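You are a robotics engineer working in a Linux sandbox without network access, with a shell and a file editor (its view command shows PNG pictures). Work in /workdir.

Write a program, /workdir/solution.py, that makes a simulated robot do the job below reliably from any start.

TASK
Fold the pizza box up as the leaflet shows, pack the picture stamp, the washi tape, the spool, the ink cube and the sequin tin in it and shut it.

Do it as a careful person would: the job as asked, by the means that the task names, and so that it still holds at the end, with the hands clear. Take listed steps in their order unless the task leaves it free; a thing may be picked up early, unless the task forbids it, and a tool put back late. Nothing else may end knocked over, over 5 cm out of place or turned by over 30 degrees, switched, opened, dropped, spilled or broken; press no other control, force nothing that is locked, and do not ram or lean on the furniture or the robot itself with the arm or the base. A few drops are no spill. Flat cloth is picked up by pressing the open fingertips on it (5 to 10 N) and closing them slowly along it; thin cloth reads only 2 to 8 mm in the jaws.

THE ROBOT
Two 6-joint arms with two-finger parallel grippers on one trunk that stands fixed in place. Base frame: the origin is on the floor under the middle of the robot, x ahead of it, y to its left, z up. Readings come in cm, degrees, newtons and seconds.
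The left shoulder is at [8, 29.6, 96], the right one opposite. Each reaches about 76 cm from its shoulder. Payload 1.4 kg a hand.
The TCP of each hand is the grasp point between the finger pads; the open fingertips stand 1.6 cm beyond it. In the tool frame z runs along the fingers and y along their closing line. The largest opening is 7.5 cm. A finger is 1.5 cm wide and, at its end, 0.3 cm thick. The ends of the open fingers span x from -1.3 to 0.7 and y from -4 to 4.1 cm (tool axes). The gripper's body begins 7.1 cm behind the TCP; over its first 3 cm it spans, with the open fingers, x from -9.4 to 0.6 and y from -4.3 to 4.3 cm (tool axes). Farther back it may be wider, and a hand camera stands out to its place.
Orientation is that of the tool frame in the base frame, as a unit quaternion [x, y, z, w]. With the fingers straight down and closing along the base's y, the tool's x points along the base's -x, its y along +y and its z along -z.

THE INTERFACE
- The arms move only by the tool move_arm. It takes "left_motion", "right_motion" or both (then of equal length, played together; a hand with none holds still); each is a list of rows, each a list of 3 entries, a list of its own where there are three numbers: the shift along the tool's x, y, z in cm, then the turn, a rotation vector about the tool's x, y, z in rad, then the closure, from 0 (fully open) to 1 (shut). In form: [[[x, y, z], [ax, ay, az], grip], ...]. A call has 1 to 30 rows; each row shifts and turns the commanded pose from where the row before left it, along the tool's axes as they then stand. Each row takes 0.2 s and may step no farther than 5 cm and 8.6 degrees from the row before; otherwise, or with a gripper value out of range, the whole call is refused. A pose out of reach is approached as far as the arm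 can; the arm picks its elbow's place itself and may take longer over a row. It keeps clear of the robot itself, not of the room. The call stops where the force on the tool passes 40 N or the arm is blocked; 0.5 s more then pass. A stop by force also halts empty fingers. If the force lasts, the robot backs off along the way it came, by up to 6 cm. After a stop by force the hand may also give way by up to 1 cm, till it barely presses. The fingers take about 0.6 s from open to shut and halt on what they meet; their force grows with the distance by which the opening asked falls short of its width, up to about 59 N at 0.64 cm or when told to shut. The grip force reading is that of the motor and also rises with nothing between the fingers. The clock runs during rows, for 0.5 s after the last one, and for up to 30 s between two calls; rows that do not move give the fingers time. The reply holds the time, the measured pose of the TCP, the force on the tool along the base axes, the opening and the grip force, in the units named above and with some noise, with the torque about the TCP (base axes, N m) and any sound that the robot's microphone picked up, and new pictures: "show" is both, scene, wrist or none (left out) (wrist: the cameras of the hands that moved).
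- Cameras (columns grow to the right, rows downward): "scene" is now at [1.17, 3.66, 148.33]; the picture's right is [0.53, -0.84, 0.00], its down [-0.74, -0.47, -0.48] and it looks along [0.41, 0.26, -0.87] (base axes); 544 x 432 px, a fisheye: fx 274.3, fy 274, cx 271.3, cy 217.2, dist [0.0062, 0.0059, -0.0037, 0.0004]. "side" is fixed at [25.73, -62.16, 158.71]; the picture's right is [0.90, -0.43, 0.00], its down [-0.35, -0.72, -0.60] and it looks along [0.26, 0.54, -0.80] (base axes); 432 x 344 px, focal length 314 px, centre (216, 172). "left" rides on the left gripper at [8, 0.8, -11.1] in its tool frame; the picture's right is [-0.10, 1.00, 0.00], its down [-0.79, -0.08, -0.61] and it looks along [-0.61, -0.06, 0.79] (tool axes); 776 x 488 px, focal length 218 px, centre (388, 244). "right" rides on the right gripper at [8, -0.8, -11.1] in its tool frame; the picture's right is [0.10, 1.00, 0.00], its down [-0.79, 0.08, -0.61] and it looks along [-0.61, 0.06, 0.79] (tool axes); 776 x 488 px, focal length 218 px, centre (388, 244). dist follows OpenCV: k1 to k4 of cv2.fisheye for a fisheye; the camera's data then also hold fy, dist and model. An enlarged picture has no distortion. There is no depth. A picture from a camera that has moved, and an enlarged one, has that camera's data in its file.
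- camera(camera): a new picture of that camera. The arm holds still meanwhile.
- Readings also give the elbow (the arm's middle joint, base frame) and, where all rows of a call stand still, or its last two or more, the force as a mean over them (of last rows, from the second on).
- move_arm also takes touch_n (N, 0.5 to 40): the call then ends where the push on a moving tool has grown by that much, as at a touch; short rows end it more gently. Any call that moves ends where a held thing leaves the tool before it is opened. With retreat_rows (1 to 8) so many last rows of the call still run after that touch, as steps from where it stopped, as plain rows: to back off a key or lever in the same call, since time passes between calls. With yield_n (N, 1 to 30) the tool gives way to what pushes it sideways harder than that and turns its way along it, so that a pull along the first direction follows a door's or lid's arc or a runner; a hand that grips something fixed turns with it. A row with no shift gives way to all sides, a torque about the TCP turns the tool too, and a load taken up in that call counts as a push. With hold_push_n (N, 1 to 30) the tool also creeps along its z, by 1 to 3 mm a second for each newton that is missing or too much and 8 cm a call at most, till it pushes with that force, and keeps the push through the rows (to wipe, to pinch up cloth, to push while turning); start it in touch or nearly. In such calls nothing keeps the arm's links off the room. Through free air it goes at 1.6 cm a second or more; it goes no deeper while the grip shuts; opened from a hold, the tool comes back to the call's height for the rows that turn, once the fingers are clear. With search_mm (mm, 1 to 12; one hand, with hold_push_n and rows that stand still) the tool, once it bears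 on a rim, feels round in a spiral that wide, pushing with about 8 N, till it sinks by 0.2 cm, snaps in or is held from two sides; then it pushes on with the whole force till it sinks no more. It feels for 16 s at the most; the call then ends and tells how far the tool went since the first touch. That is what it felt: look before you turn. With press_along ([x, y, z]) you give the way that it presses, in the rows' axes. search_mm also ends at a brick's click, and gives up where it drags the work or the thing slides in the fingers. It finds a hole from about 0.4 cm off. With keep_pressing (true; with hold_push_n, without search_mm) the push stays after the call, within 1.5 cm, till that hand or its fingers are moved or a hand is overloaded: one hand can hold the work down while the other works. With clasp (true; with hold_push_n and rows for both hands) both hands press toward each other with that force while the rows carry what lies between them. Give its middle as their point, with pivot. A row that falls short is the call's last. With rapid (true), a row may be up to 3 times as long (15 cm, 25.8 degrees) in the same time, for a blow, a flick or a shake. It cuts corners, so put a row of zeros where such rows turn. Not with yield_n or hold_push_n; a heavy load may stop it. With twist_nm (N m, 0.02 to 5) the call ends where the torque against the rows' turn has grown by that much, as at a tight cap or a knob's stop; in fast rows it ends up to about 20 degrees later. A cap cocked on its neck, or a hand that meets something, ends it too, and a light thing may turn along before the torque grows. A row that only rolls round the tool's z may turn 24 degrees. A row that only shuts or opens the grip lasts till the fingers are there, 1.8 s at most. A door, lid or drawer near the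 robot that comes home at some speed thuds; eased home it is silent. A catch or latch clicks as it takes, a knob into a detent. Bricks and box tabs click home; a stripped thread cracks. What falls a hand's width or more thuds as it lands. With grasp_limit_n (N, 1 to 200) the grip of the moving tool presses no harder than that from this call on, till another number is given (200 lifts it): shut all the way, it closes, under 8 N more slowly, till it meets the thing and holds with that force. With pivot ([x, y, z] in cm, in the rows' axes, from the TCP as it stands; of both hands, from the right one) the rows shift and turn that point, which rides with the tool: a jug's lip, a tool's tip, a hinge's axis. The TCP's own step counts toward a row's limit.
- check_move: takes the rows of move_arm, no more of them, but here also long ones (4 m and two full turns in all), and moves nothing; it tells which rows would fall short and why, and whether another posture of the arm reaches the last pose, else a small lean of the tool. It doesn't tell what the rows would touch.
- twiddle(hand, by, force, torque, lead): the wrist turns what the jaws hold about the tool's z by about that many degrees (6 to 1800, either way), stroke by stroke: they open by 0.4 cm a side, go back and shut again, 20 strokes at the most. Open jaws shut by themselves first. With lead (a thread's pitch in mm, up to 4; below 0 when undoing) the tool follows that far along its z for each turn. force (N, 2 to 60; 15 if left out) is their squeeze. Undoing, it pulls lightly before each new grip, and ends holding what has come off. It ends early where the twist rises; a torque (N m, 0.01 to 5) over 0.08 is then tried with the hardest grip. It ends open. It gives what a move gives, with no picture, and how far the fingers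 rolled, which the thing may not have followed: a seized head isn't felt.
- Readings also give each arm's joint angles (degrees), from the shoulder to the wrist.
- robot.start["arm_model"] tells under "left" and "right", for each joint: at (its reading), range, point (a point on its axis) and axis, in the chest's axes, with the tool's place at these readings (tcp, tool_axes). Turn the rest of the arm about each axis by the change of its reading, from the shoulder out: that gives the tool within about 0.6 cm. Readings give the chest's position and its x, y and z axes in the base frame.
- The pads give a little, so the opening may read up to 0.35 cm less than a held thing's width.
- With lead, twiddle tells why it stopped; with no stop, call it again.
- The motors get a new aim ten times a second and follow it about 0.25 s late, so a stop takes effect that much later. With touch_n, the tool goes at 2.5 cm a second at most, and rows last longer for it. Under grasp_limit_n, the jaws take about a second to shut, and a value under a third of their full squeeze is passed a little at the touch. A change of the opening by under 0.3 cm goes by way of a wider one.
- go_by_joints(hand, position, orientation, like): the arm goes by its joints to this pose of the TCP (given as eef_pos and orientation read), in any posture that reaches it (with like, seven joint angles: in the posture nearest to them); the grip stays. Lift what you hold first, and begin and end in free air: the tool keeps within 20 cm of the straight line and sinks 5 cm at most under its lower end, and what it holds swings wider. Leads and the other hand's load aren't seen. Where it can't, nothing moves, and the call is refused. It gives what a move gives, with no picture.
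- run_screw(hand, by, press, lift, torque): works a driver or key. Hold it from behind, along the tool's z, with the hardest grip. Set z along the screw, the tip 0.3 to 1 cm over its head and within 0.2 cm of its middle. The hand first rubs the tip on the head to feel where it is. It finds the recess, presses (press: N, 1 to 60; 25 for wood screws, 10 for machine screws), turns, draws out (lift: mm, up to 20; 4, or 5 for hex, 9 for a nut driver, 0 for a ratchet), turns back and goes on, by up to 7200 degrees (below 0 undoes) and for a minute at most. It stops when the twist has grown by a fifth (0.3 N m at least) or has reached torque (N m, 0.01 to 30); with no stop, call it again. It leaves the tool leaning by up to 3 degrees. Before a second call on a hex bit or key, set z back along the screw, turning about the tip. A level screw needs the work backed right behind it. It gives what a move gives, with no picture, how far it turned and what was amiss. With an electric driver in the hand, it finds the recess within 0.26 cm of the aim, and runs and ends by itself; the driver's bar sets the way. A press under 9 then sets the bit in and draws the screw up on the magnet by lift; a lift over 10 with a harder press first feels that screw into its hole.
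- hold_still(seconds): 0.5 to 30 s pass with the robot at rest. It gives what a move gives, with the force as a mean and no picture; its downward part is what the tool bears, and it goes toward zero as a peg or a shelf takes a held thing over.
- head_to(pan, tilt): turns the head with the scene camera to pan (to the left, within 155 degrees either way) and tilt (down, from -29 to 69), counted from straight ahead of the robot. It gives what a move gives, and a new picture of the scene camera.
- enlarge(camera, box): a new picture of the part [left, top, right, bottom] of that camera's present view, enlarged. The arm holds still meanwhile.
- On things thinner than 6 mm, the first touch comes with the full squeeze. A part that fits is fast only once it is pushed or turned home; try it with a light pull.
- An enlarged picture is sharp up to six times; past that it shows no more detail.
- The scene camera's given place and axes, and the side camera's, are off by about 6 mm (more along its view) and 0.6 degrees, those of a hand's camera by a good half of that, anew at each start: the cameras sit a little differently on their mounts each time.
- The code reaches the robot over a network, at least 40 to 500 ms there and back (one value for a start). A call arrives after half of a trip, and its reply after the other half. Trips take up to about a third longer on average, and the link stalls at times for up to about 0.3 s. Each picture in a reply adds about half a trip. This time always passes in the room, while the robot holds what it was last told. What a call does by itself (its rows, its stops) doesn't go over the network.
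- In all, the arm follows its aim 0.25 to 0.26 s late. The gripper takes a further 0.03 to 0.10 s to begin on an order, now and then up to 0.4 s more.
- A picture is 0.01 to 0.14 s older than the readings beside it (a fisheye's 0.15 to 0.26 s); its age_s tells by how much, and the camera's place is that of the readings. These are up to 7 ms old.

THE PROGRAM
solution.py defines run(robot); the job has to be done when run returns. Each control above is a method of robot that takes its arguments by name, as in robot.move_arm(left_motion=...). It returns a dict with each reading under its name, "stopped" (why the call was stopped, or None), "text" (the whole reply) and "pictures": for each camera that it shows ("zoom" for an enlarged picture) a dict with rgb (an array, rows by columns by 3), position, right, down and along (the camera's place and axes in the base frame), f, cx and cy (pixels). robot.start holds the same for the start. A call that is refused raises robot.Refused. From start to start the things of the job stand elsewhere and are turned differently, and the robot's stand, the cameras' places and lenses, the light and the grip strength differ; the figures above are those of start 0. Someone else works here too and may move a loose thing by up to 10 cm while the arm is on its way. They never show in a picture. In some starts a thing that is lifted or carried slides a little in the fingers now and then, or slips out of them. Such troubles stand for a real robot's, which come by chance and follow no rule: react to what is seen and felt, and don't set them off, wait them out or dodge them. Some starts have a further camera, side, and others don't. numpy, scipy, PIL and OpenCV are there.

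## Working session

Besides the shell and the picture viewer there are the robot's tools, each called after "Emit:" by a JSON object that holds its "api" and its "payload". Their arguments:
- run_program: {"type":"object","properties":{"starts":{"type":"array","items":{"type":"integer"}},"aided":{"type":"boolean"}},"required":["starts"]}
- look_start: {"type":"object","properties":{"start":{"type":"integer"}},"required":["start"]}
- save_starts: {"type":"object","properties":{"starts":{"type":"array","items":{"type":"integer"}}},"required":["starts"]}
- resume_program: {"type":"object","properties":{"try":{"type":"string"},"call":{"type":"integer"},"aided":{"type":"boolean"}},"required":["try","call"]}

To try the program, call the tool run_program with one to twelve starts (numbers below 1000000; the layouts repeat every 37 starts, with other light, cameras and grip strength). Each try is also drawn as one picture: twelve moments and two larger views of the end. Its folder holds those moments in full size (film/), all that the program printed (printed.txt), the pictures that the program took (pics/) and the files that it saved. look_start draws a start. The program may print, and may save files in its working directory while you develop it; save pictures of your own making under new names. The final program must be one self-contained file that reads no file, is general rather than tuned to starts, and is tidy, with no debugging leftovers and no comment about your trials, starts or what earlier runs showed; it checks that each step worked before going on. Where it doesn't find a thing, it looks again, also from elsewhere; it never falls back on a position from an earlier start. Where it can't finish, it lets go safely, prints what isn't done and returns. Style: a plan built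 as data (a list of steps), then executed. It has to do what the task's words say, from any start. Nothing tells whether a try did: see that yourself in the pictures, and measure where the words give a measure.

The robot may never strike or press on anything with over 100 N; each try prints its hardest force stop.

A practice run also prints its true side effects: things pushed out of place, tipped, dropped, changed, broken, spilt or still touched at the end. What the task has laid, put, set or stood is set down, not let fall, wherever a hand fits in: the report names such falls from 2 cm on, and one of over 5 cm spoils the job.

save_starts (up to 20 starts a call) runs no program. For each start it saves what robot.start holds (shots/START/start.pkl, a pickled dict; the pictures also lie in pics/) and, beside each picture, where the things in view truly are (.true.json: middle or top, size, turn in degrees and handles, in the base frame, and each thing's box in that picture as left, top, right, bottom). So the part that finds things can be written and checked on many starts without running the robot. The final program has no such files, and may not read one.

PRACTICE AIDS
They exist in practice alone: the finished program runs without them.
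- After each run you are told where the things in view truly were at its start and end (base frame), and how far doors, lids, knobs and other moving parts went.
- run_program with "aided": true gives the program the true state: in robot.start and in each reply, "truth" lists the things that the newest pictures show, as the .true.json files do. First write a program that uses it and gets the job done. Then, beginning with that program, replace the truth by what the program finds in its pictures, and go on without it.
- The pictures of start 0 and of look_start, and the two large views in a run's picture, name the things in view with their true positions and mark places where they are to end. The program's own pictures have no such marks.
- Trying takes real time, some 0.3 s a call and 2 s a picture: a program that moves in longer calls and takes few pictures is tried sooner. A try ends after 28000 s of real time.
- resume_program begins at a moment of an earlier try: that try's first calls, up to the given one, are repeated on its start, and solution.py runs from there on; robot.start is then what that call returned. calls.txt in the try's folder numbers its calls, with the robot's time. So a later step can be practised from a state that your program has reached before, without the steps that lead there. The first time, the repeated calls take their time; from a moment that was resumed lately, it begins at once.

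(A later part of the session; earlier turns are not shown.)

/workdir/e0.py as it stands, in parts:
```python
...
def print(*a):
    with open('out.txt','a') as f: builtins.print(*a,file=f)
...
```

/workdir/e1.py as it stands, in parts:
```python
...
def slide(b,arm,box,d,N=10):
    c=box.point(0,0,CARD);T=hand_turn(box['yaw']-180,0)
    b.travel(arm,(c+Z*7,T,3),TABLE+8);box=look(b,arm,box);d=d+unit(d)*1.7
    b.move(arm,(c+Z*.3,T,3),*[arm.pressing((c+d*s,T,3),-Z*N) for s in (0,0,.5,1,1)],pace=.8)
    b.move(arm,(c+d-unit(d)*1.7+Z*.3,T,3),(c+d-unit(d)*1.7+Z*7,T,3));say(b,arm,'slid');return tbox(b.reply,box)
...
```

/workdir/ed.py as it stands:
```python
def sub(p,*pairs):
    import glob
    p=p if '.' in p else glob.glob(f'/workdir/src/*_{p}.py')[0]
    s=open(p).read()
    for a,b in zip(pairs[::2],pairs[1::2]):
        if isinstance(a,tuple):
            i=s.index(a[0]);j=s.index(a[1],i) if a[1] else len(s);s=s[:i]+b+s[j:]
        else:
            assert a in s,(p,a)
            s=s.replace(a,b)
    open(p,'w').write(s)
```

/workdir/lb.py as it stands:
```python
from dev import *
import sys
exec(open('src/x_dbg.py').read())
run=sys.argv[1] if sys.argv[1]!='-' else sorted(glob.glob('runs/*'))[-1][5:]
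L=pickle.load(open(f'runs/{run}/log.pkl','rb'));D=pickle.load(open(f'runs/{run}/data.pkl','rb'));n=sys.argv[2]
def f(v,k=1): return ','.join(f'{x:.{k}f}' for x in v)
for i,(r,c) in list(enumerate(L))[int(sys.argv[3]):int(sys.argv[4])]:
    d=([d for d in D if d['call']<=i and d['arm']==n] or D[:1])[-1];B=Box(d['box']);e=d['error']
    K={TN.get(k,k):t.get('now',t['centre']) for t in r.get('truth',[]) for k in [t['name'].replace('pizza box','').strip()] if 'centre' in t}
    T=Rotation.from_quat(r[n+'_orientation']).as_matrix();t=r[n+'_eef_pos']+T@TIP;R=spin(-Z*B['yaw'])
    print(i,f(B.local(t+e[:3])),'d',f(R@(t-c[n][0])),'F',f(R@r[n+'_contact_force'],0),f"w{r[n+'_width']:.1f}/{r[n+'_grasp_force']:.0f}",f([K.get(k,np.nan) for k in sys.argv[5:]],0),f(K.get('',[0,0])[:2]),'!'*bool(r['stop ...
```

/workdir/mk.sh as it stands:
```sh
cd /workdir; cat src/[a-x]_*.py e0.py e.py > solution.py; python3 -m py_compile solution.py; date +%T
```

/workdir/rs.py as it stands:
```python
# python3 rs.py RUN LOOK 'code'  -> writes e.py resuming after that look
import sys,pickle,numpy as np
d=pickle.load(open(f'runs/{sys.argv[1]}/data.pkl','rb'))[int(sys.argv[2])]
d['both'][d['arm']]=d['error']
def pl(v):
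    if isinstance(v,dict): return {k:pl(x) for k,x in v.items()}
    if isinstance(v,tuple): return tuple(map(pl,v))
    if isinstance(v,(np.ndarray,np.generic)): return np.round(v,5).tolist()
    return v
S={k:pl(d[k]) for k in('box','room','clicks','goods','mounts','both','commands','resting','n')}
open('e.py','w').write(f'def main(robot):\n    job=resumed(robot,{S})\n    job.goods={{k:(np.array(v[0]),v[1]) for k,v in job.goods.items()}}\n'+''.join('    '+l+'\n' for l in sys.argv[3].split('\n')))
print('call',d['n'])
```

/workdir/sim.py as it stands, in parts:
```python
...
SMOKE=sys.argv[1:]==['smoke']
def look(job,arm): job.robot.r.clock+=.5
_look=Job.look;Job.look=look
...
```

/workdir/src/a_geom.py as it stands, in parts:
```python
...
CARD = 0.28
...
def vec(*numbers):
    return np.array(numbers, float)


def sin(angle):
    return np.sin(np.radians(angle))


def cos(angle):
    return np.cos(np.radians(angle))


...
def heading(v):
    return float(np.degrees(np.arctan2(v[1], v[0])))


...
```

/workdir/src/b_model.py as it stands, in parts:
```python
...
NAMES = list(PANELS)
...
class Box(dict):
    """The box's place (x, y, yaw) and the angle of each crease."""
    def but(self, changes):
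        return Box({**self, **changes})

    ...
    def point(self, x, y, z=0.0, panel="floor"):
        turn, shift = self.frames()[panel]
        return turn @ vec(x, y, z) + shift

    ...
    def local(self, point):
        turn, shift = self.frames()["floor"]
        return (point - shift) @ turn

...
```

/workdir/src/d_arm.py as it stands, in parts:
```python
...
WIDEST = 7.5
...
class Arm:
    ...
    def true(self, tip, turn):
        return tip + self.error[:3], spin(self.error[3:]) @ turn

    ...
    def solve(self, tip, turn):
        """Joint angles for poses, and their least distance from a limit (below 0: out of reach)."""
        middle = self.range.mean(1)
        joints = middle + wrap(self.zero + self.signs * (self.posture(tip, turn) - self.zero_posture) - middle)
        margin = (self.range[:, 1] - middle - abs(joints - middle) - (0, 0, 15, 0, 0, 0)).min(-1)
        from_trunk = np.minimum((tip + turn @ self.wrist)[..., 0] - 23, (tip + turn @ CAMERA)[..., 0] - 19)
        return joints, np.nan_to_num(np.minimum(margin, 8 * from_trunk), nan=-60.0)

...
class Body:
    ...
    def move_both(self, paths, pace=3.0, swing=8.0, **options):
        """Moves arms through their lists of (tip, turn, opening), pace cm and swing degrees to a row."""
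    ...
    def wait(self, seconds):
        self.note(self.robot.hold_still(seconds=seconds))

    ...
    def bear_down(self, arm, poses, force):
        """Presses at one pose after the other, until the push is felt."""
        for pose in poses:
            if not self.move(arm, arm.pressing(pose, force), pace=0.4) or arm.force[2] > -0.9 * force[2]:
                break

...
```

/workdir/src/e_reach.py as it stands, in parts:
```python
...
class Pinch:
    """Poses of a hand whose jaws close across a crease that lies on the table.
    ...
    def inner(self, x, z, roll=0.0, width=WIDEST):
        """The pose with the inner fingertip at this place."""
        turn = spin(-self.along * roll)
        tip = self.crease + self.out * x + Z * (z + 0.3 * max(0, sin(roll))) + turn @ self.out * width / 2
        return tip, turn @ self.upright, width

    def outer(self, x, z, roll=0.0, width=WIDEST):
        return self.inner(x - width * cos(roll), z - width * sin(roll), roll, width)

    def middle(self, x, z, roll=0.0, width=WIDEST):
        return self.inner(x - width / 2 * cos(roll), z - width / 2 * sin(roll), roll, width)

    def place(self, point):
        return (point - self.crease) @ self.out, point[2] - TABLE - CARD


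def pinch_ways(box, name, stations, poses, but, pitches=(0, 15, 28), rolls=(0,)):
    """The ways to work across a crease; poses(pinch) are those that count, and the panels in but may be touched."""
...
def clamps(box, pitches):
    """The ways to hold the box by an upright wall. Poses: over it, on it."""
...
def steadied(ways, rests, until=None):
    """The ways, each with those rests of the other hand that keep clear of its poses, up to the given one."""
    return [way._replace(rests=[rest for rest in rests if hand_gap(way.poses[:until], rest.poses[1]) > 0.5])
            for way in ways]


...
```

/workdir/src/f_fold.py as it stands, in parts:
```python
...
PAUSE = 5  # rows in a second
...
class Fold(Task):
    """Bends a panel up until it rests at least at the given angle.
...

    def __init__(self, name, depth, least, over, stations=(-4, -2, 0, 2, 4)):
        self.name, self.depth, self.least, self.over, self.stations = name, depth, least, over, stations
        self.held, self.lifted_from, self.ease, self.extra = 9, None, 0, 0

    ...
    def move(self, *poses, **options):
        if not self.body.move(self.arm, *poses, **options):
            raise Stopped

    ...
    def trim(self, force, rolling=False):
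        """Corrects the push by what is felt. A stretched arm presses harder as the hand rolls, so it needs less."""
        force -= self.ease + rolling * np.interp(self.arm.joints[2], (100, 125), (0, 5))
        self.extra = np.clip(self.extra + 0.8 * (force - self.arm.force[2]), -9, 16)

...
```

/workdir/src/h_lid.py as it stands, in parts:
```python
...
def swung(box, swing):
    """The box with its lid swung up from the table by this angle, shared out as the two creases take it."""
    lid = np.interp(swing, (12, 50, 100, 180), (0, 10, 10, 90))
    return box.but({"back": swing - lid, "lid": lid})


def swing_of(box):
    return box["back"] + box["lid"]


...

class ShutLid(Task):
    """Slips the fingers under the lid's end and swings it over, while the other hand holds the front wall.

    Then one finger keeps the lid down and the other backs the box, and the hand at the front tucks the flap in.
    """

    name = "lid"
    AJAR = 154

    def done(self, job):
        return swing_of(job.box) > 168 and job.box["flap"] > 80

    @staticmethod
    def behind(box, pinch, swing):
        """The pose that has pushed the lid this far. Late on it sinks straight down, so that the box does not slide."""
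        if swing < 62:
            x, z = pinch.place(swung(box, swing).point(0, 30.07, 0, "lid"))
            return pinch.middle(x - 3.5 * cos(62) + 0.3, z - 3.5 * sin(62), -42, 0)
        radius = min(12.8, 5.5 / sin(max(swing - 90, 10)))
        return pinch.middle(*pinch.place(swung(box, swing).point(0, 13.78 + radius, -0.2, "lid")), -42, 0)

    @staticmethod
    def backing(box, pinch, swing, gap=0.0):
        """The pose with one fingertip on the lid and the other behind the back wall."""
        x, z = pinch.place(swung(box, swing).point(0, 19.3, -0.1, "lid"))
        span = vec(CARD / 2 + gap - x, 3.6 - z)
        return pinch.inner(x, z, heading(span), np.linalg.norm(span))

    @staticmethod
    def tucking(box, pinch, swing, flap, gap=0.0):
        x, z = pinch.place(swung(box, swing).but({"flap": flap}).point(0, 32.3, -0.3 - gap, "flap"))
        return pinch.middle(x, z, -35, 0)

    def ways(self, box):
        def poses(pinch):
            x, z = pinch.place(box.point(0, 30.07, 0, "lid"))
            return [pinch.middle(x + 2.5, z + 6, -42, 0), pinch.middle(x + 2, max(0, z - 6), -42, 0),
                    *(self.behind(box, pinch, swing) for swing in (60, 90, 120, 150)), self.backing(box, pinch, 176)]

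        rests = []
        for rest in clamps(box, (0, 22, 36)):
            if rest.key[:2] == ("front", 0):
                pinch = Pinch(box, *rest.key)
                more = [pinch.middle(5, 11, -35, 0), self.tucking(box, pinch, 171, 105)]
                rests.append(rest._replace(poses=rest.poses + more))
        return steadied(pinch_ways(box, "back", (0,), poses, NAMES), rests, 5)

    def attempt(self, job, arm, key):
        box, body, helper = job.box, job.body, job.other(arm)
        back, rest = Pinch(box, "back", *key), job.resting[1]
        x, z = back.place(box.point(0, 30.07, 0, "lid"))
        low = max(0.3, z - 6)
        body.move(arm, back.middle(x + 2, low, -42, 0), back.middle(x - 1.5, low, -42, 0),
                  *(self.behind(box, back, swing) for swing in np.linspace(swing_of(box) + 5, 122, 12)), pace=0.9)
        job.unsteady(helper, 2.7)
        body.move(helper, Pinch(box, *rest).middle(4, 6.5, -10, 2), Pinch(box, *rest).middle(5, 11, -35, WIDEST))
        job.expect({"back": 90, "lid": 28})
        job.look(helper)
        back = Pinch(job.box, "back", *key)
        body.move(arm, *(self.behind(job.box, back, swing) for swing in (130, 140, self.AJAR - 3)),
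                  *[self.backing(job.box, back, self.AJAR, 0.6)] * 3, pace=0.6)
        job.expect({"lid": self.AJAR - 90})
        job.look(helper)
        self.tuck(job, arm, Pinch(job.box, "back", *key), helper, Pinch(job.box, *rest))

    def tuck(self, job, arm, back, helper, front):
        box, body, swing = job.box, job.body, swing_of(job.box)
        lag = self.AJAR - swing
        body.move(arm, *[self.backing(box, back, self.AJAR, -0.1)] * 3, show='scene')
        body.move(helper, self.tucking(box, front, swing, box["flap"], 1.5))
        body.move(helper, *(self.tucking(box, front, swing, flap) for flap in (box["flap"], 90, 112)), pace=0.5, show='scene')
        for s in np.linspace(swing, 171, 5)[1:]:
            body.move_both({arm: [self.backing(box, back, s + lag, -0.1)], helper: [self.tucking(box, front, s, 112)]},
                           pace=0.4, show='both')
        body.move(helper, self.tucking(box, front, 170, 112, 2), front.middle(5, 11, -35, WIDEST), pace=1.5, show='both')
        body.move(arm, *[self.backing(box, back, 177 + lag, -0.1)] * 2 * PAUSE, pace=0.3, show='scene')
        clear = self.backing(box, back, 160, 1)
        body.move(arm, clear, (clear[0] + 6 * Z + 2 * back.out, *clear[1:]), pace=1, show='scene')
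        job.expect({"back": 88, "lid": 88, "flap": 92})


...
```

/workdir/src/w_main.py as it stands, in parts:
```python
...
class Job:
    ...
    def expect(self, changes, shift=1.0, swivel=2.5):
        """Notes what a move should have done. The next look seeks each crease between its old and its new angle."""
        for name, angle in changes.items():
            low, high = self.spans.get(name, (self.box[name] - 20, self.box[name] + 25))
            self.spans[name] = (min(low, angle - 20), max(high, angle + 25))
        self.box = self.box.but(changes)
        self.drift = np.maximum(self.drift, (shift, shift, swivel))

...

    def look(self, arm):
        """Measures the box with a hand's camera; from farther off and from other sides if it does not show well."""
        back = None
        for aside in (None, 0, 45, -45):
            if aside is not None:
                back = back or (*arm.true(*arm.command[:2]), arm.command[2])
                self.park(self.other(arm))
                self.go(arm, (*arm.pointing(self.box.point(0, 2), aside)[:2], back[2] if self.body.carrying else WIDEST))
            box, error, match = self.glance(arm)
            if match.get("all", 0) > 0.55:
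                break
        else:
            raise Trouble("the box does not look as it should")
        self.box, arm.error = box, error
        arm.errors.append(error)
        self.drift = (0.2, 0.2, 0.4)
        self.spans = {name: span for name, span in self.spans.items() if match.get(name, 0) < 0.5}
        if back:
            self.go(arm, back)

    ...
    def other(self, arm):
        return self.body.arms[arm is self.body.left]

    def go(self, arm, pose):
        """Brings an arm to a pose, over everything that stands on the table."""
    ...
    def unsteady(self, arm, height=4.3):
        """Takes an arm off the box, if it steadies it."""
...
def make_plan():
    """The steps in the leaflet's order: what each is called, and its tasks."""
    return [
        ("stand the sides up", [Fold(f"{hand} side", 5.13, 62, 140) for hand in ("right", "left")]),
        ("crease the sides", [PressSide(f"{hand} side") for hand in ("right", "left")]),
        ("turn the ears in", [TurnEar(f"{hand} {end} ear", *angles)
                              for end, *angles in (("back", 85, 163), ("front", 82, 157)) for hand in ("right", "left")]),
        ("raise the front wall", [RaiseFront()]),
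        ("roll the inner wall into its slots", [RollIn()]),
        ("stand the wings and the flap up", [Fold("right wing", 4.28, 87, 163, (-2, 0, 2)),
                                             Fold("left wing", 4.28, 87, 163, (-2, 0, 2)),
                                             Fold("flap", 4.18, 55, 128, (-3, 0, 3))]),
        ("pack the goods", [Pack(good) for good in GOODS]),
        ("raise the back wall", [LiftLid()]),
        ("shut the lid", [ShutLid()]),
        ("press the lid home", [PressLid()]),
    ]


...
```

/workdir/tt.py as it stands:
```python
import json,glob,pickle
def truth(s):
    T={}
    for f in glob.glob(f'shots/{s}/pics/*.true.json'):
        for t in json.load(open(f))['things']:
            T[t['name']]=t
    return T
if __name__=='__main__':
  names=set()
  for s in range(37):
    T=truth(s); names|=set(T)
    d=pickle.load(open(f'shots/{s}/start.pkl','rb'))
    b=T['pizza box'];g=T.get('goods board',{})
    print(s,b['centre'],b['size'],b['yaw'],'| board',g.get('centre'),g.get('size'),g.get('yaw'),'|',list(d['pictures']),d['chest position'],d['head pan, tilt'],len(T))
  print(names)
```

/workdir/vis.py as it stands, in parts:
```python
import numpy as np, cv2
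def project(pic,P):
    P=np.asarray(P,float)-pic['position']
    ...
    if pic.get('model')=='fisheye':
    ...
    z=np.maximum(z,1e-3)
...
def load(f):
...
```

```bash
cd /workdir && python3 - <<'E'
from ed import sub
sub('arm',"(0, 0, 15, 0, 0, 0)","(0, 0, 27, 0, 0, 0)")
sub('fold',"A stretched arm presses harder","A bent arm presses harder",
"    def __init__(self, name, depth, least, over, stations=(-4, -2, 0, 2, 4)):","    def __init__(self, name, depth, least, over, stations=(-4, -2, 0, 2, 4), held=9):",
"self.extra = 9, None, 0, 0","self.extra = held, None, 0, 0")
sub('main',"back[2] if self.body.carrying else WIDEST","back[2]",
'Fold("flap", 4.18, 55, 128, (-3, 0, 3))','Fold("flap", 4.18, 50, 90, (-3, 0, 3), 3)')
sub('lid',("class ShutLid",None),'''class ShutLid(Task):
    """Slips the fingers under the lid's end and swings it over, while the other hand holds the front wall.

    Then one finger keeps the lid down and the other backs the box, and the hand at the front tucks the flap in.
    """

    name = "lid"
    AJAR = 154

    def done(self, job):
        return swing_of(job.box) > 168 and job.box["flap"] > 80

    @staticmethod
    def reaching(box, pinch):
        """The poses that bring the fingers behind the lid, wherever it rests."""
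        if swing_of(box) > 55:
            x, z = pinch.place(box.point(0, 26.5, 0, "lid"))
            return [pinch.middle(x + gap, z + gap, -42, 0) for gap in (5, 2, 0.5)]
        x, z = pinch.place(box.point(0, 30.07, 0, "lid"))
        return [pinch.middle(*at, -42, 0) for at in ((x + 2.5, z + 6), (x + 2, max(0.3, z - 6)), (x - 1.5, max(0.3, z - 6)))]

    @staticmethod
    def behind(box, pinch, swing):
        """The pose that has pushed the lid this far. Late on it sinks straight down, so that the box does not slide."""
        if swing < 62:
            x, z = pinch.place(swung(box, swing).point(0, 30.07, 0, "lid"))
            return pinch.middle(x - 3.5 * cos(62) + 0.3, z - 3.5 * sin(62), -42, 0)
        radius = min(12.8, 5.5 / sin(max(swing - 90, 10)))
        return pinch.middle(*pinch.place(swung(box, swing).point(0, 13.78 + radius, -0.2, "lid")), -42, 0)

    @staticmethod
    def backing(box, pinch, swing, gap=0.0):
        """The pose with one fingertip on the lid and the other behind the back wall."""
        x, z = pinch.place(swung(box, swing).point(0, 19.3, 0.2, "lid"))
        span = vec(CARD / 2 + gap - x, 3.6 - z)
        return pinch.inner(x, z, heading(span), np.linalg.norm(span))

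    @staticmethod
    def tucking(box, pinch, swing, flap, gap=0.0):
        x, z = pinch.place(swung(box, swing).but({"flap": flap}).point(0, 32.7, -0.3 - gap, "flap"))
        return pinch.middle(x, z, -35, 0)

    @staticmethod
    def watching(pinch):
        return pinch.middle(7, 12, -35, WIDEST)

    def ways(self, box):
        def poses(pinch):
            return [*self.reaching(box, pinch)[:2], *(self.behind(box, pinch, swing) for swing in (60, 90, 120, 150)),
                    self.backing(box, pinch, 176)]

        rests = []
        for rest in clamps(box, (0, 22, 36)):
            if rest.key[:2] == ("front", 0):
                pinch = Pinch(box, *rest.key)
                rests.append(rest._replace(poses=[*rest.poses, self.watching(pinch), self.tucking(box, pinch, 171, 105)]))
        return steadied(pinch_ways(box, "back", (0,), poses, NAMES), rests, 5)

    def attempt(self, job, arm, key):
        box, body, helper = job.box, job.body, job.other(arm)
        back, rest = Pinch(box, "back", *key), job.resting[1]
        body.move(arm, *self.reaching(box, back)[1:],
                  *(self.behind(box, back, swing) for swing in np.linspace(min(120, swing_of(box) + 5), 122, 12)), pace=0.9)
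        job.unsteady(helper, 2.7)
        body.move(helper, Pinch(box, *rest).middle(4, 6.5, -10, 2), self.watching(Pinch(box, *rest)))
        job.expect({"back": 90, "lid": 28})
        job.look(helper, stay=True)
        back = Pinch(job.box, "back", *key)
        body.move(arm, *(self.behind(job.box, back, swing) for swing in (130, 140, self.AJAR - 3)),
                  *[self.backing(job.box, back, self.AJAR, 0.6)] * 3, *[self.backing(job.box, back, self.AJAR)] * 3, pace=0.6)
        job.expect({"lid": self.AJAR - 90})
        job.look(helper, stay=True)
        self.tuck(job, arm, Pinch(job.box, "back", *key), helper, Pinch(job.box, *rest))

    def tuck(self, job, arm, back, helper, front):
        box, body, swing = job.box, job.body, swing_of(job.box)
        lag = np.clip(self.AJAR - swing, -6, 10)
        clear = self.tucking(box, front, swing, box["flap"], 2)
        body.move(helper, (clear[0] + 6 * front.out, *clear[1:]), clear)
        body.move(helper, *(self.tucking(box, front, swing, flap) for flap in np.linspace(box["flap"], 112, 5)), pace=0.5)
        swings = np.linspace(swing, 171, 5)[1:]
        body.move_both({arm: [self.backing(box, back, s + lag) for s in swings],
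                        helper: [self.tucking(box, front, s, 112) for s in swings]}, pace=0.4)
        body.move(helper, self.tucking(box, front, 170, 112, 2), front.middle(1, 10, -35, 0), pace=1.5)
        body.move(arm, self.backing(box, back, 177 + lag), pace=0.3)
        body.move(helper, front.middle(-2.3, 9, -35, 0), *[front.middle(-2.3, 5, -35, 0)] * 8 * PAUSE, pace=0.7)
        tip, turn, width = self.backing(box, back, 160, 1)
        body.move(arm, (tip, turn, width), (tip + 5 * Z + 12 * back.out, turn, width), pace=1)
        body.move(helper, front.middle(-2, 7, -35, 0), self.watching(front), pace=1)
        job.expect({"back": 55, "lid": 55})
        job.expect({"back": 88, "lid": 90, "flap": 90})

    def check(self, job, arm, way):
        job.look(job.other(arm))


class PressLid(Task):
    """Presses the lid down level with the front wall, and with it the wall's tabs to the bottom of their slots."""

    name = "lid"

    def __init__(self):
        self.pressed = False

    def done(self, job):
        return self.pressed and swing_of(job.box) > 177

    def ways(self, box):
        return pinch_ways(box, "front", (-3, 0, 3), lambda pinch: [pinch.outer(-0.55, z, 0, 4) for z in (12, 5)], NAMES)

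    def attempt(self, job, arm, key):
        body, pinch = job.body, Pinch(job.box, "front", *key)
        body.move(arm, pinch.outer(-0.55, 8, 0, 2), pinch.outer(-0.55, 5.6, 0, 2), pace=1)
        body.bear_down(arm, [pinch.outer(-0.55, z, 0, 2) for z in np.arange(5.5, 4.3, -0.25)], -22 * Z)
        body.wait(12)
        body.move(arm, pinch.outer(-0.55, 6.5, 0, 2), pace=0.5)
        job.expect({"back": 88, "lid": 92})
        self.pressed = True
''',
"np.interp(swing, (12, 50, 100, 180), (0, 10, 10, 90))","np.interp(swing, (12, 50, 100, 190), (0, 10, 10, 100))")
sub('main',"    def look(self, arm):","    def look(self, arm, stay=False):",
'''            if match.get("all", 0) > 0.55:
                break
''','''            if match.get("all", 0) > 0.55:
                break
            if stay:
                return
''')
sub('sim.py','def look(job,arm):','def look(job,arm,stay=0):')
E
python3 sim.py 8 14; python3 rs.py 082_start8 21 'job.work(make_plan()[5][1][2:],[])
steps(job,7)' && sh mk.sh; (python3 sim.py > simall.txt 2>&1 &)
```

```text
14 cpu 20 clock 985 bad 1 ||lc|||  the flap did not come right in 12 atte
8 cpu 20 clock 931 bad 0 ||lc|||  the flap did not come right in 12 atte
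call 440
22:19:08
```

Emit:
{"api": "resume_program", "payload": {"try": "082_start8", "call": 440, "aided": true}}

```text
start 8: the program ran to its end; ended at 1185 s after 57 calls; force stops 4, the hardest at 46 N; side effects: none; picture: runs/084_start8/film.png
truly, at the start (base frame, cm): pizza box middle [39.3, -10.4, 74.1], turned 179.0 degrees; picture stamp middle [46.9, 28.5, 75.9], turned -79.0 degrees; pizza box inside top [39.3, -10.6, 74.3], turned 179.0 degrees; washi tape middle [56.1, 29.5, 75.7], turned -85.0 degrees; spool middle [52.2, 21.7, 76.3], turned -85.0 degrees; ink cube middle [42.6, 20.6, 75.8], turned -94.0 degrees; sequin tin middle [37.8, 27.6, 75.9], turned -85.0 degrees; pizza box right side middle [28.6, -10.2, 74.1], turned to -0.0 degrees (shut 90.0, open 0.0); pizza box right front ear middle [28.9, 1.1, 74.1], turned to -0.0 degrees (shut 90.0, open 0.0); pizza box front wall middle [39.6, 0.8, 74.1], turned to -0.0 degrees (shut 90.0, open 0.0); pizza box wall top middle [39.6, 3.7, 74.1], turned to -0.0 degrees (shut 90.0, open 0.0); pizza box right back ear middle [28.4, -21.4, 74.1], turned to 0.0 degrees (shut 90.0, open 0.0); pizza box inner wall middle [39.7, 6.6, 74.1], turned to -0.0 degrees (shut 90.0, open 0.0); pizza box back wall middle [39.1, -21.6, 74.1], turned to -0.0 degrees (shut 90.0, open 0.0); pizza box left side middle [50.0, -10.6, 74.1], turned to -0.0 degrees (shut 90.0, open 0.0); pizza box left front ear middle [50.3, 0.6, 74.1], turned to -0.0 degrees (shut 90.0, open 0.0)
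truly, at the end (base frame, cm): pizza box middle [37.5, 13.7, 74.1], turned 175.0 degrees; picture stamp middle [48.1, 32.5, 75.9], turned -90.0 degrees; pizza box inside top [37.5, 13.5, 74.3], turned 175.0 degrees; washi tape middle [57.3, 31.8, 75.7], turned -96.0 degrees; spool middle [52.0, 24.9, 76.3], turned -96.0 degrees; ink cube middle [42.4, 25.6, 75.8], turned -105.0 degrees; sequin tin middle [39.0, 33.3, 75.9], turned -96.0 degrees; pizza box lid middle [35.7, -6.0, 81.4], turned to -1.2 degrees (shut 90.0, open 0.0); pizza box left lid wing middle [43.5, -5.9, 83.2], turned to 89.9 degrees (shut 90.0, open 0.0); pizza box right lid wing middle [28.3, -4.6, 83.2], turned to 95.2 degrees (shut 90.0, open 0.0); pizza box lid flap middle [35.1, -12.8, 87.9], turned to 60.3 degrees (shut 90.0, open 0.0); pizza box back wall middle [36.5, 2.9, 75.6], turned to 33.7 degrees (shut 90.0, open 0.0); pizza box left back ear middle [42.0, 4.9, 76.7], turned to 90.3 degrees (shut 90.0, open 0.0); pizza box right back ear middle [31.5, 5.9, 76.7], turned to 91.1 degrees (shut 90.0, open 0.0); pizza box left side middle [45.6, 12.9, 76.7], turned to 90.6 degrees (shut 90.0, open 0.0); pizza box right side middle [29.4, 14.4, 76.7], turned to 90.8 degrees (shut 90.0, open 0.0)
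truly, parts that move: pizza box right side turns from 90 (shut) to 0 (open) degrees: -0 at the start, -0 to 91.5 on the way, 90.8 at the end; pizza box right front ear turns from 90 (shut) to 0 (open) degrees: -0 at the start, -0 to 90.1 on the way, 89.6 at the end; pizza box front wall turns from 90 (shut) to 0 (open) degrees: -0 at the start, -0 to 90.6 on the way, 89.6 at the end; pizza box wall top turns from 90 (shut) to 0 (open) degrees: -0 at the start, -0 to 83.7 on the way, 78.1 at the end; pizza box right back ear turns from 90 (shut) to 0 (open) degrees: 0 at the start, 0 to 91.6 on the way, 91.1 at the end; pizza box inner wall turns from 90 (shut) to 0 (open) degrees: -0 at the start, -0 to 132.2 on the way, 100.9 at the end; pizza box back wall turns from 90 (shut) to 0 (open) degrees: -0 at the start, -0.1 to 62.9 on the way, 33.7 at the end; pizza box left side turns from 90 (shut) to 0 (open) degrees: -0 at the start, -0 to 92.1 on the way, 90.6 at the end
```

```bash
cd /workdir && cat runs/084_start8/out.txt; sort -n simall.txt | cut -c1-110
```

```text
 L0 c443/2 t961 r m0.9 x 39 y -18 yaw 187 front 89 top 94 inner 90 flap 34 Rside 91 Rfear 95 Rbear 91 Rwing 95 Lside 92 Lfear 86 Lbear 92 Lwing 98
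 L1 c454/12 t978 r m0.9 flap 62
 L2 c457/14 t984 l m0.9 top 93!=83 inner 90!=96
 L3 c460/16 t990 r m0.9 top 93!=83 inner 90!=97
 L4 c468/23 t1017 r m0.8 back 16 top 93!=82 inner 90!=98
done raise the back wall
 L5 c470/24 t1025 r m1.0 lid -3 Lwing 94 top 93!=82 inner 90!=98
 L6 c476/29 t1043 l m0.9 x 36 y -2 back 53 flap 58 flap 58!=50 top 92!=78 inner 89!=101
 L7 c479/31 t1073 l m0.3 x 38 y -4 lid 56 lid 56!=2
 L8 c490/41 t1116 l m0.4 y 7 yaw 178 back 48 lid 10 flap 121 flap 121!=60 top 91!=78 inner 89!=101 back 48!=39 lid 10!=-0
 L9 c493/43 t1143 l m0.4 x 37 y -3 back 51 lid 72 flap 104 Rwing 92 lid 72!=-1 flap 104!=60 back 51!=34
 L10 c495/44 t1160 l m0.3 yaw 182 back 41 flap 94 lid 73!=-1 flap 94!=60 back 41!=34
 L11 c497/45 t1185 l m0.3 yaw 193 back 91 lid 84 flap 88 lid 84!=-1 flap 88!=60 back 91!=34
TROUBLE the box does not look as it should
0 cpu 23 clock 1026 bad 0 ||rcrc|rc||  the flap did not come right in 12 atte
1 cpu 26 clock 933 bad 0 rc|||||  the flap did not come right in 12 atte
2 cpu 19 clock 981 bad 0 |||||  the flap did not come right in 12 atte
3 cpu 19 clock 1018 bad 0 ||rc||lc|  the flap did not come right in 12 atte
4 cpu 17 clock 961 bad 0 ||rc|||  the flap did not come right in 12 atte
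5 cpu 24 clock 963 bad 1 rc||rcrcrc||rc|  the flap did not come right in 12 atte
6 cpu 20 clock 1043 bad 2 rc||rc||rc|  the flap did not come right in 12 atte
7 cpu 22 clock 1020 bad 1 lc||rc|||  the flap did not come right in 12 atte
8 cpu 18 clock 931 bad 0 ||lc|||  the flap did not come right in 12 atte
9 cpu 20 clock 1018 bad 1 ||rcrc|rc||  the flap did not come right in 12 atte
10 cpu 22 clock 1068 bad 2 rc||rc||rc|rc  the flap did not come right in 12 atte
11 cpu 19 clock 945 bad 0 ||rc|lc||  the flap did not come right in 12 atte
12 cpu 23 clock 965 bad 1 lc||lc|lc||  the flap did not come right in 12 atte
13 cpu 19 clock 1048 bad 0 ||rcrc||rc|  the flap did not come right in 12 atte
14 cpu 17 clock 985 bad 1 ||lc|||  the flap did not come right in 12 atte
15 cpu 19 clock 1024 bad 0 rc||rc|||  the flap did not come right in 12 atte
16 cpu 15 clock 1001 bad 0 ||rcrc|||  the flap did not come right in 12 atte
17 cpu 17 clock 1030 bad 1 rp||rc||rc|  the flap did not come right in 12 atte
18 cpu 20 clock 1053 bad 0 rc||rc||rc|  the flap did not come right in 12 atte
19 cpu 15 clock 961 bad 1 |||||  the flap did not come right in 12 atte
20 cpu 18 clock 946 bad 0 rc||rc|||  the flap did not come right in 12 atte
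21 cpu 21 clock 1070 bad 0 rc||rc||rc|  the flap did not come right in 12 atte
22 cpu 20 clock 1024 bad 0 rc||rc||rc|  the flap did not come right in 12 atte
23 cpu 19 clock 988 bad 0 ||rc|||  the flap did not come right in 12 atte
24 cpu 19 clock 1017 bad 0 ||rc|||  the flap did not come right in 12 atte
25 cpu 21 clock 942 bad 1 rc||rc|||  the flap did not come right in 12 atte
26 cpu 20 clock 1027 bad 0 ||rcrc|rc||  the flap did not come right in 12 atte
27 cpu 20 clock 975 bad 0 |||||  the flap did not come right in 12 atte
28 cpu 22 clock 1065 bad 2 rc||rcrc||rc|  the flap did not come right in 12 atte
29 cpu 20 clock 916 bad 0 ||lc|||  the flap did not come right in 12 atte
30 cpu 24 clock 995 bad 0 rc|||||  the flap did not come right in 12 atte
31 cpu 22 clock 1002 bad 0 ||rc|||  the flap did not come right in 12 atte
32 cpu 21 clock 1013 bad 0 rc||rc|||  the flap did not come right in 12 atte
33 cpu 20 clock 1019 bad 0 ||rc||rc|  the flap did not come right in 12 atte
34 cpu 25 clock 1046 bad 3 rc||rcrcrc|rc|rc|  the flap did not come right in 12 atte
35 cpu 21 clock 1046 bad 3 rc||rc||rc|  the flap did not come right in 12 atte
36 cpu 24 clock 1009 bad 2 lc||lc|||  the flap did not come right in 12 atte
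```

```bash
cd /workdir && python3 lb.py 084_start8 right 23 29 back lid flap 'right wing' 'left wing'; python3 lb.py 084_start8 left 13 29 back; python3 lb.py 083_start8 left 128 132 back;python3 lb.py 083_start8 left 138 143 back; grep -n '47[0-6]' runs/084_start8/calls.txt | cut -c1-150 | head
```

```text
23 0.1,31.9,11.5 d 0.1,-0.1,0.1 F 5,-9,0 w1.5/0 nan,-1,63,nan,nan 39.4,-18.8 
24 0.1,23.4,11.5 d 0.1,19.9,-3.0 F -3,4,-1 w0.0/0 nan,8,63,95,90 39.3,-18.6 
25 -1.3,5.4,15.0 d -1.3,1.9,0.5 F 2,10,7 w0.0/0 nan,14,58,95,90 39.4,-18.1 
26 -1.6,5.5,14.4 d -1.6,2.0,-0.2 F 2,11,7 w0.0/0 nan,14,58,95,90 39.4,-18.0 
27 -0.9,4.5,14.3 d -0.9,1.0,-0.2 F -0,4,4 w0.0/0 nan,13,45,95,90 38.5,-15.8 
28 -0.2,3.7,14.5 d -0.2,0.3,-0.1 F 0,0,2 w0.0/0 nan,1,50,95,90 35.9,-1.9 
13 -0.1,-9.1,7.8 d 0.1,0.1,-0.2 F -4,7,0 w3.4/0 nan 39.3,-18.4 
14 0.2,-8.2,3.6 d 0.2,0.2,-0.1 F 1,-5,0 w0.9/53 nan 39.3,-18.5 
15 0.2,-8.3,3.6 d 0.2,0.2,-0.1 F 1,-4,0 w0.9/53 nan 39.3,-18.5 
16 0.2,-8.3,3.6 d 0.2,0.2,-0.1 F 1,-4,-0 w0.9/54 nan 39.3,-18.5 
17 0.2,-8.3,3.6 d 0.2,0.2,-0.1 F 1,-3,1 w0.9/53 nan 39.3,-18.5 
18 -0.0,-7.9,3.7 d -0.0,0.6,-0.0 F 1,-3,1 w0.9/53 nan 39.6,-19.0 
19 -0.0,-7.9,3.7 d -0.0,0.6,-0.0 F 0,-1,0 w0.9/53 nan 39.6,-19.0 
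20 0.1,-7.9,3.7 d 0.1,0.5,-0.0 F -3,4,2 w0.9/52 nan 39.4,-18.9 
21 0.1,-8.0,3.7 d 0.1,0.5,-0.0 F -2,4,1 w0.9/53 nan 39.4,-18.8 
22 0.1,-8.0,3.7 d 0.1,0.5,-0.0 F -1,3,2 w0.9/53 nan 39.4,-18.8 
23 0.1,-8.0,3.6 d 0.1,0.4,-0.1 F 2,-3,1 w0.9/54 nan 39.4,-18.8 
24 0.2,-8.2,3.6 d 0.2,0.2,-0.1 F 0,-2,2 w0.9/54 nan 39.3,-18.6 
25 0.1,-8.6,3.6 d 0.1,-0.2,-0.1 F -1,-2,2 w0.9/53 nan 39.4,-18.1 
26 0.1,-8.6,3.6 d 0.1,-0.2,-0.1 F -1,-2,2 w0.9/53 nan 39.4,-18.0 
27 0.6,-9.4,5.8 d 0.6,-1.0,-0.7 F 1,-3,-3 w3.4/0 nan 38.5,-15.8 
28 0.1,-15.1,12.2 d 0.4,0.2,-0.3 F -5,4,-2 w7.5/0 nan 35.9,-1.9 
128 1.0,-9.2,8.2 d 0.4,-0.0,0.4 F 3,-3,0 w3.4/0 nan 35.7,-15.1 
129 0.4,-8.2,3.7 d 0.4,0.1,0.2 F -2,3,4 w0.9/53 nan 35.7,-15.1 
130 0.4,-8.2,3.7 d 0.4,0.2,0.2 F -2,2,3 w0.9/53 nan 35.7,-15.1 
131 0.4,-8.2,3.7 d 0.4,0.2,0.2 F -1,1,3 w0.9/53 nan 35.7,-15.1 
138 0.4,-7.9,3.7 d 0.4,0.5,0.2 F 1,-1,2 w0.9/53 nan 35.8,-15.5 
139 0.4,-7.9,3.7 d 0.4,0.4,0.2 F 0,-1,2 w0.9/53 nan 35.8,-15.5 
140 0.4,-8.0,3.7 d 0.4,0.4,0.2 F 0,0,2 w0.9/53 nan 35.7,-15.4 
141 0.4,-8.0,3.7 d 0.4,0.4,0.2 F -0,-0,3 w0.9/53 nan 35.7,-15.4 
142 0.5,-8.1,6.0 d 0.5,0.3,-0.2 F 1,-2,-2 w3.4/0 nan 35.6,-14.2 
204:204 470.2 s move_arm
205:205 471.9 s move_arm
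206:206 473.1 s move_arm
207:207 473.3 s camera
470:470 1024.8 s camera
471:471 1031.8 s move_arm
472:472 1038.4 s move_arm
473:473 1039.2 s move_arm
474:474 1041.2 s move_arm
475:475 1043.1 s move_arm
```

View /workdir/runs/084_start8/film.png

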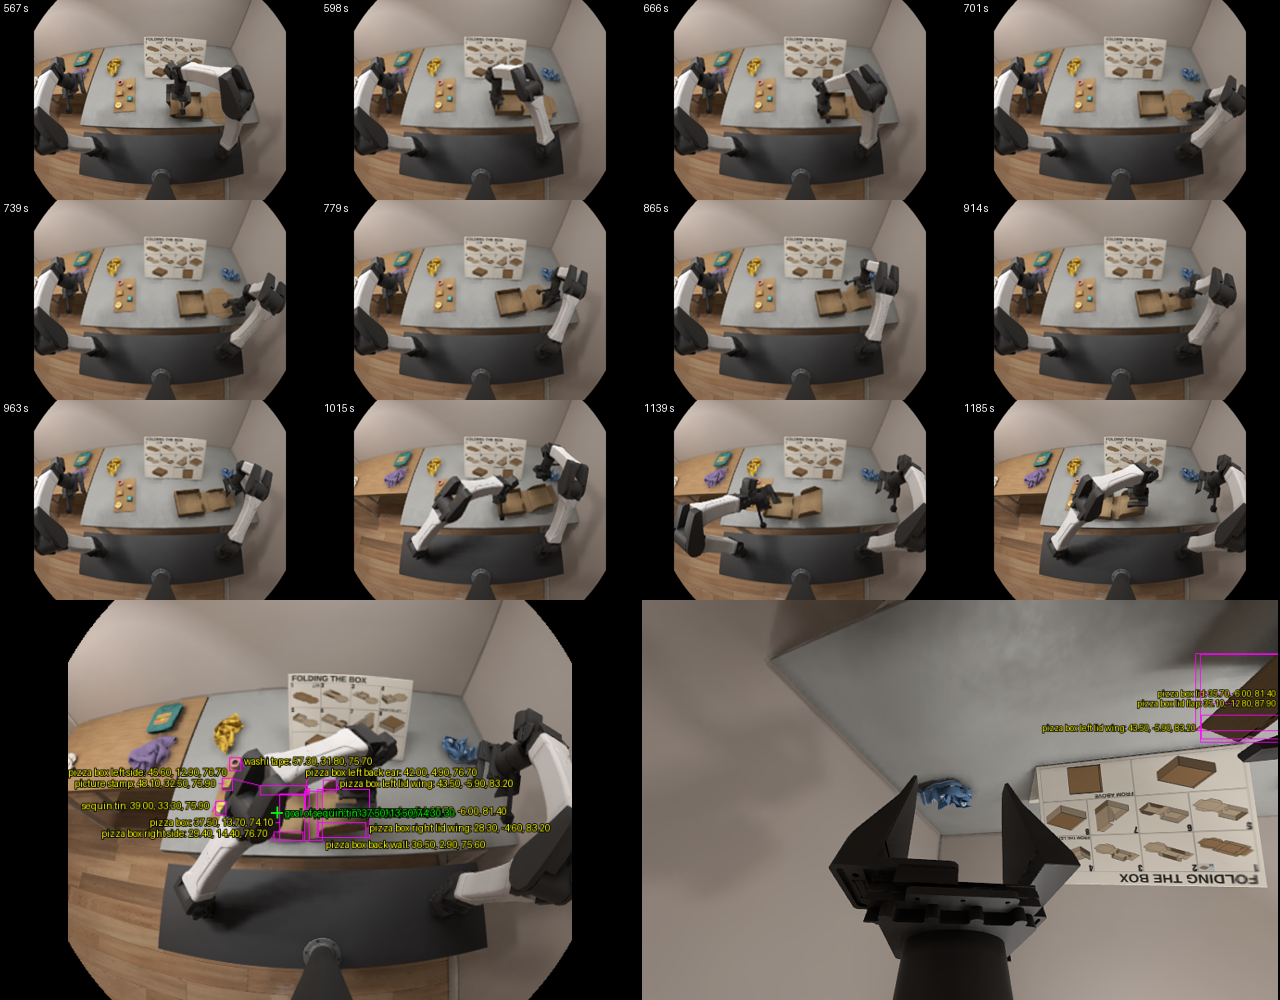

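```bash
cd /workdir && python3 - <<'E'
from dev import *
L=pickle.load(open('runs/084_start8/log.pkl','rb'));D=pickle.load(open('runs/084_start8/data.pkl','rb'))
B=Box(D[5]['box'])
for i in range(23,29):
    r,c=L[i];print(i,[(t['name'][10:],B.local(np.array(t['centre'])).round(1).tolist(),t.get('now',t['tilt'])) for t in r['truth'] if t['name'][10:] in('','lid','lid flap','back wall','left back ear','right back ear') and 'pizza' in t['name']],r['right_joint angles'],r['right_moment'])
E
```

```text
Traceback (most recent call last):
  File "<stdin>", line 5, in <module>
KeyError: 'tilt'
```

```bash
cd /workdir && cat > tl.py <<'E'
# python3 tl.py RUN LOOK FROM TO names.. : true panel centres in box frame of that look
from dev import *
import sys
run=sys.argv[1];L=pickle.load(open(f'runs/{run}/log.pkl','rb'));D=pickle.load(open(f'runs/{run}/data.pkl','rb'))
B=Box(D[int(sys.argv[2])]['box'])
for i in range(int(sys.argv[3]),int(sys.argv[4])):
    r,c=L[i];print(i,*[f"{t['name'][10:]} {B.local(np.array(t['centre'])).round(1)} {t.get('now',t.get('tilt'))};" for t in r['truth'] if t['name'][10:] in('',*sys.argv[5:]) and 'pizza' in t['name']])
E
python3 tl.py 084_start8 5 23 29 lid 'lid flap'; python3 tl.py 083_start8 30 138 143 lid 'lid flap'
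```

```text
23  [0.3 0.  0.5] 2; lid flap [ 0.2 29.9  7.9] 62.9; lid [ 0.2 21.6  4. ] -1.2;
24  [ 0.4 -0.2  0.4] 1; lid flap [ 0.3 23.7 17. ] 63.1; lid [ 0.3 18.4  9.3] 7.7;
25  [ 0.2 -0.7  0.1] 0; lid [ 0.1  5.9 13.2] 13.7; lid flap [ 0.2  1.8 21.7] 57.5;
26  [ 0.2 -0.8  0.1] 0; lid [ 0.1  5.9 13.2] 13.6; lid flap [ 0.1  1.8 21.7] 57.9;
27  [ 0.9 -3.1  0.7] 4; lid [ 0.6  4.5 13.3] 12.9; lid flap [ 0.7  1.4 22.6] 44.7;
28  [  1.8 -17.2   0.1] 0; lid flap [ 1.   3.9 19.3] 50.4; lid [ 1.2 -0.5 10.7] 1.2;
138  [ 0.4 -0.2  0.2] 1; lid flap [ 0.3 28.7  7.7] 87.8; lid [ 0.3 21.3  3.7] -1.1;
139  [ 0.4 -0.2  0.2] 1; lid flap [ 0.3 23.9 15.3] 87.8; lid [ 0.4 18.9  8.4] 5.9;
140  [ 0.5 -0.3  0.2] 1; lid flap [ 0.4  0.1 19.8] 87.8; lid [ 0.5  5.1 13. ] 21.3;
141  [ 0.5 -0.3  0.2] 0; lid [ 0.5  4.3 12.5] 28.3; lid flap [ 0.5 -1.5 18.7] 87.7;
142  [ 0.5 -1.5  0.1] 0; lid [ 0.4  3.8 12.8] 22.7; lid flap [ 0.5 -1.3 19.5] 87.7;
```

```bash
cd /workdir; python3 - <<'E'
from ed import sub
sub('lid',("    def attempt(self, job, arm, key):\n        box, body, helper","    def tuck("),
'''    def attempt(self, job, arm, key):
        helper, rest = job.other(arm), job.resting[1]
        try:
            self.swing_over(job, arm, key, helper, rest)
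            self.tuck(job, arm, Pinch(job.box, "back", *key), helper, Pinch(job.box, *rest))
        except Stopped:
            job.expect({"back": 20, "lid": 0}, 3, 6)
        tip, turn = arm.true(arm.tip, arm.turn)
        away = Pinch(job.box, "back", *key).out
        job.body.move(arm, *((tip + up * Z + out * away, turn, arm.width + 0.5) for up, out in ((1.5, 1), (5, 13))), pace=1)
        job.body.move(helper, self.watching(Pinch(job.box, *rest)), pace=1)
        job.expect({"back": 55, "lid": 55})
        job.expect({"back": 88, "lid": 90, "flap": 90})

    def swing_over(self, job, arm, key, helper, rest):
        def reached(swing):
            job.expect({"back": 90, "lid": swing - 90})
            if not job.look(helper, stay=True) or abs(swing_of(job.box) - swing) > 16:
                raise Stopped

        box, move = job.box, job.body.move
        back, front = Pinch(box, "back", *key), Pinch(box, *rest)
        swings = np.linspace(swing_of(box) + 5, max(90, swing_of(box)), 9)
        move(arm, *self.reaching(box, back)[1:], *(self.behind(box, back, swing) for swing in swings), pace=0.9)
        job.resting = None
        move(helper, *(front.outer(0.15, *pose) for pose in ((3.2, 0, 1.3), (3.6, -4, 3.4), (4.1, -32, 3.4))), pace=0.4)
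        move(arm, *(self.behind(box, back, swing) for swing in (105, 115, 124)), pace=0.9)
        move(helper, self.watching(front), pace=1.5)
        reached(118)
        back = Pinch(job.box, "back", *key)
        move(arm, *(self.behind(job.box, back, swing) for swing in (130, 140, self.AJAR - 3)),
             *(self.backing(job.box, back, self.AJAR, gap) for gap in (0.6, 0.6, 0.6, 0, 0, 0)), pace=0.6)
        reached(self.AJAR - 3)

''',
("        tip, turn, width = self.backing(box, back, 160, 1)","\n    def check"),"")
sub('main','''            if stay:
                return
''','''            if stay:
                return False
''','''            self.go(arm, back)
''','''            self.go(arm, back)
        return True
''','Fold("flap", 4.18, 50, 90','Fold("flap", 4.18, 47, 90')
E
python3 sim.py 8 14; python3 rs.py 084_start8 5 'job.work([ShutLid()],[]) if setattr(ShutLid,"attempts",2) else steps(job,8)' && sh mk.sh; (python3 sim.py > simall.txt 2>&1 &)
```

```text
14 cpu 27 clock 905 bad 1 ||lc||||||||
8 cpu 31 clock 920 bad 0 ||lc|||lc|||||
call 470
22:36:53
```

Emit:
{"api": "resume_program", "payload": {"try": "084_start8", "call": 470, "aided": true}}

```text
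start 8: the program ran to its end; ended at 1136 s after 25 calls; force stops 0; side effects: none; picture: runs/085_start8/film.png
truly, at the start (base frame, cm): pizza box middle [39.3, -10.4, 74.1], turned 179.0 degrees; picture stamp middle [46.9, 28.5, 75.9], turned -79.0 degrees; pizza box inside top [39.3, -10.6, 74.3], turned 179.0 degrees; washi tape middle [56.1, 29.5, 75.7], turned -85.0 degrees; spool middle [52.2, 21.7, 76.3], turned -85.0 degrees; ink cube middle [42.6, 20.6, 75.8], turned -94.0 degrees; sequin tin middle [37.8, 27.6, 75.9], turned -85.0 degrees; pizza box right side middle [28.6, -10.2, 74.1], turned to -0.0 degrees (shut 90.0, open 0.0); pizza box right front ear middle [28.9, 1.1, 74.1], turned to -0.0 degrees (shut 90.0, open 0.0); pizza box front wall middle [39.6, 0.8, 74.1], turned to -0.0 degrees (shut 90.0, open 0.0); pizza box wall top middle [39.6, 3.7, 74.1], turned to -0.0 degrees (shut 90.0, open 0.0); pizza box right back ear middle [28.4, -21.4, 74.1], turned to 0.0 degrees (shut 90.0, open 0.0); pizza box inner wall middle [39.7, 6.6, 74.1], turned to -0.0 degrees (shut 90.0, open 0.0); pizza box back wall middle [39.1, -21.6, 74.1], turned to -0.0 degrees (shut 90.0, open 0.0); pizza box left side middle [50.0, -10.6, 74.1], turned to -0.0 degrees (shut 90.0, open 0.0); pizza box left front ear middle [50.3, 0.6, 74.1], turned to -0.0 degrees (shut 90.0, open 0.0)
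truly, at the end (base frame, cm): pizza box middle [36.5, 7.7, 74.1], turned -175.0 degrees; picture stamp middle [46.9, 28.5, 75.9], turned -79.0 degrees; pizza box inside top [36.5, 7.6, 74.3], turned -175.0 degrees; washi tape middle [56.1, 29.6, 75.7], turned -85.0 degrees; spool middle [52.2, 21.8, 76.3], turned -85.0 degrees; ink cube middle [42.6, 20.7, 75.8], turned -94.0 degrees; sequin tin middle [37.8, 27.7, 75.9], turned -85.0 degrees; pizza box lid flap middle [38.5, -14.4, 91.9], turned to 62.5 degrees (shut 90.0, open 0.0); pizza box wall top middle [35.7, 16.1, 79.3], turned to 78.5 degrees (shut 90.0, open 0.0); pizza box front wall middle [35.7, 16.4, 76.7], turned to 89.6 degrees (shut 90.0, open 0.0); pizza box inner wall middle [35.7, 15.7, 76.9], turned to 100.5 degrees (shut 90.0, open 0.0); pizza box lid middle [38.1, -10.0, 83.7], turned to 9.3 degrees (shut 90.0, open 0.0); pizza box left lid wing middle [45.6, -8.0, 85.2], turned to 89.9 degrees (shut 90.0, open 0.0); pizza box right lid wing middle [30.5, -9.4, 85.2], turned to 95.3 degrees (shut 90.0, open 0.0); goods board middle [47.3, 25.2, 74.4], turned -85.0 degrees; pizza box right side middle [28.4, 7.0, 76.7], turned to 90.8 degrees (shut 90.0, open 0.0)
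truly, parts that move: pizza box right side turns from 90 (shut) to 0 (open) degrees: -0 at the start, -0 to 90.9 on the way, 90.8 at the end; pizza box right front ear turns from 90 (shut) to 0 (open) degrees: -0 at the start, -0 to -0 on the way, -0 at the end; pizza box front wall turns from 90 (shut) to 0 (open) degrees: -0 at the start, -0 to 90.5 on the way, 89.6 at the end; pizza box wall top turns from 90 (shut) to 0 (open) degrees: -0 at the start, -0 to 83.7 on the way, 78.5 at the end; pizza box right back ear turns from 90 (shut) to 0 (open) degrees: 0 at the start, 0 to 91.2 on the way, 91.1 at the end; pizza box inner wall turns from 90 (shut) to 0 (open) degrees: -0 at the start, -0 to 100.5 on the way, 100.5 at the end; pizza box back wall turns from 90 (shut) to 0 (open) degrees: -0 at the start, -0 to 64.2 on the way, 64.2 at the end; pizza box left side turns from 90 (shut) to 0 (open) degrees: -0 at the start, -0 to 90.8 on the way, 90.7 at the end
```

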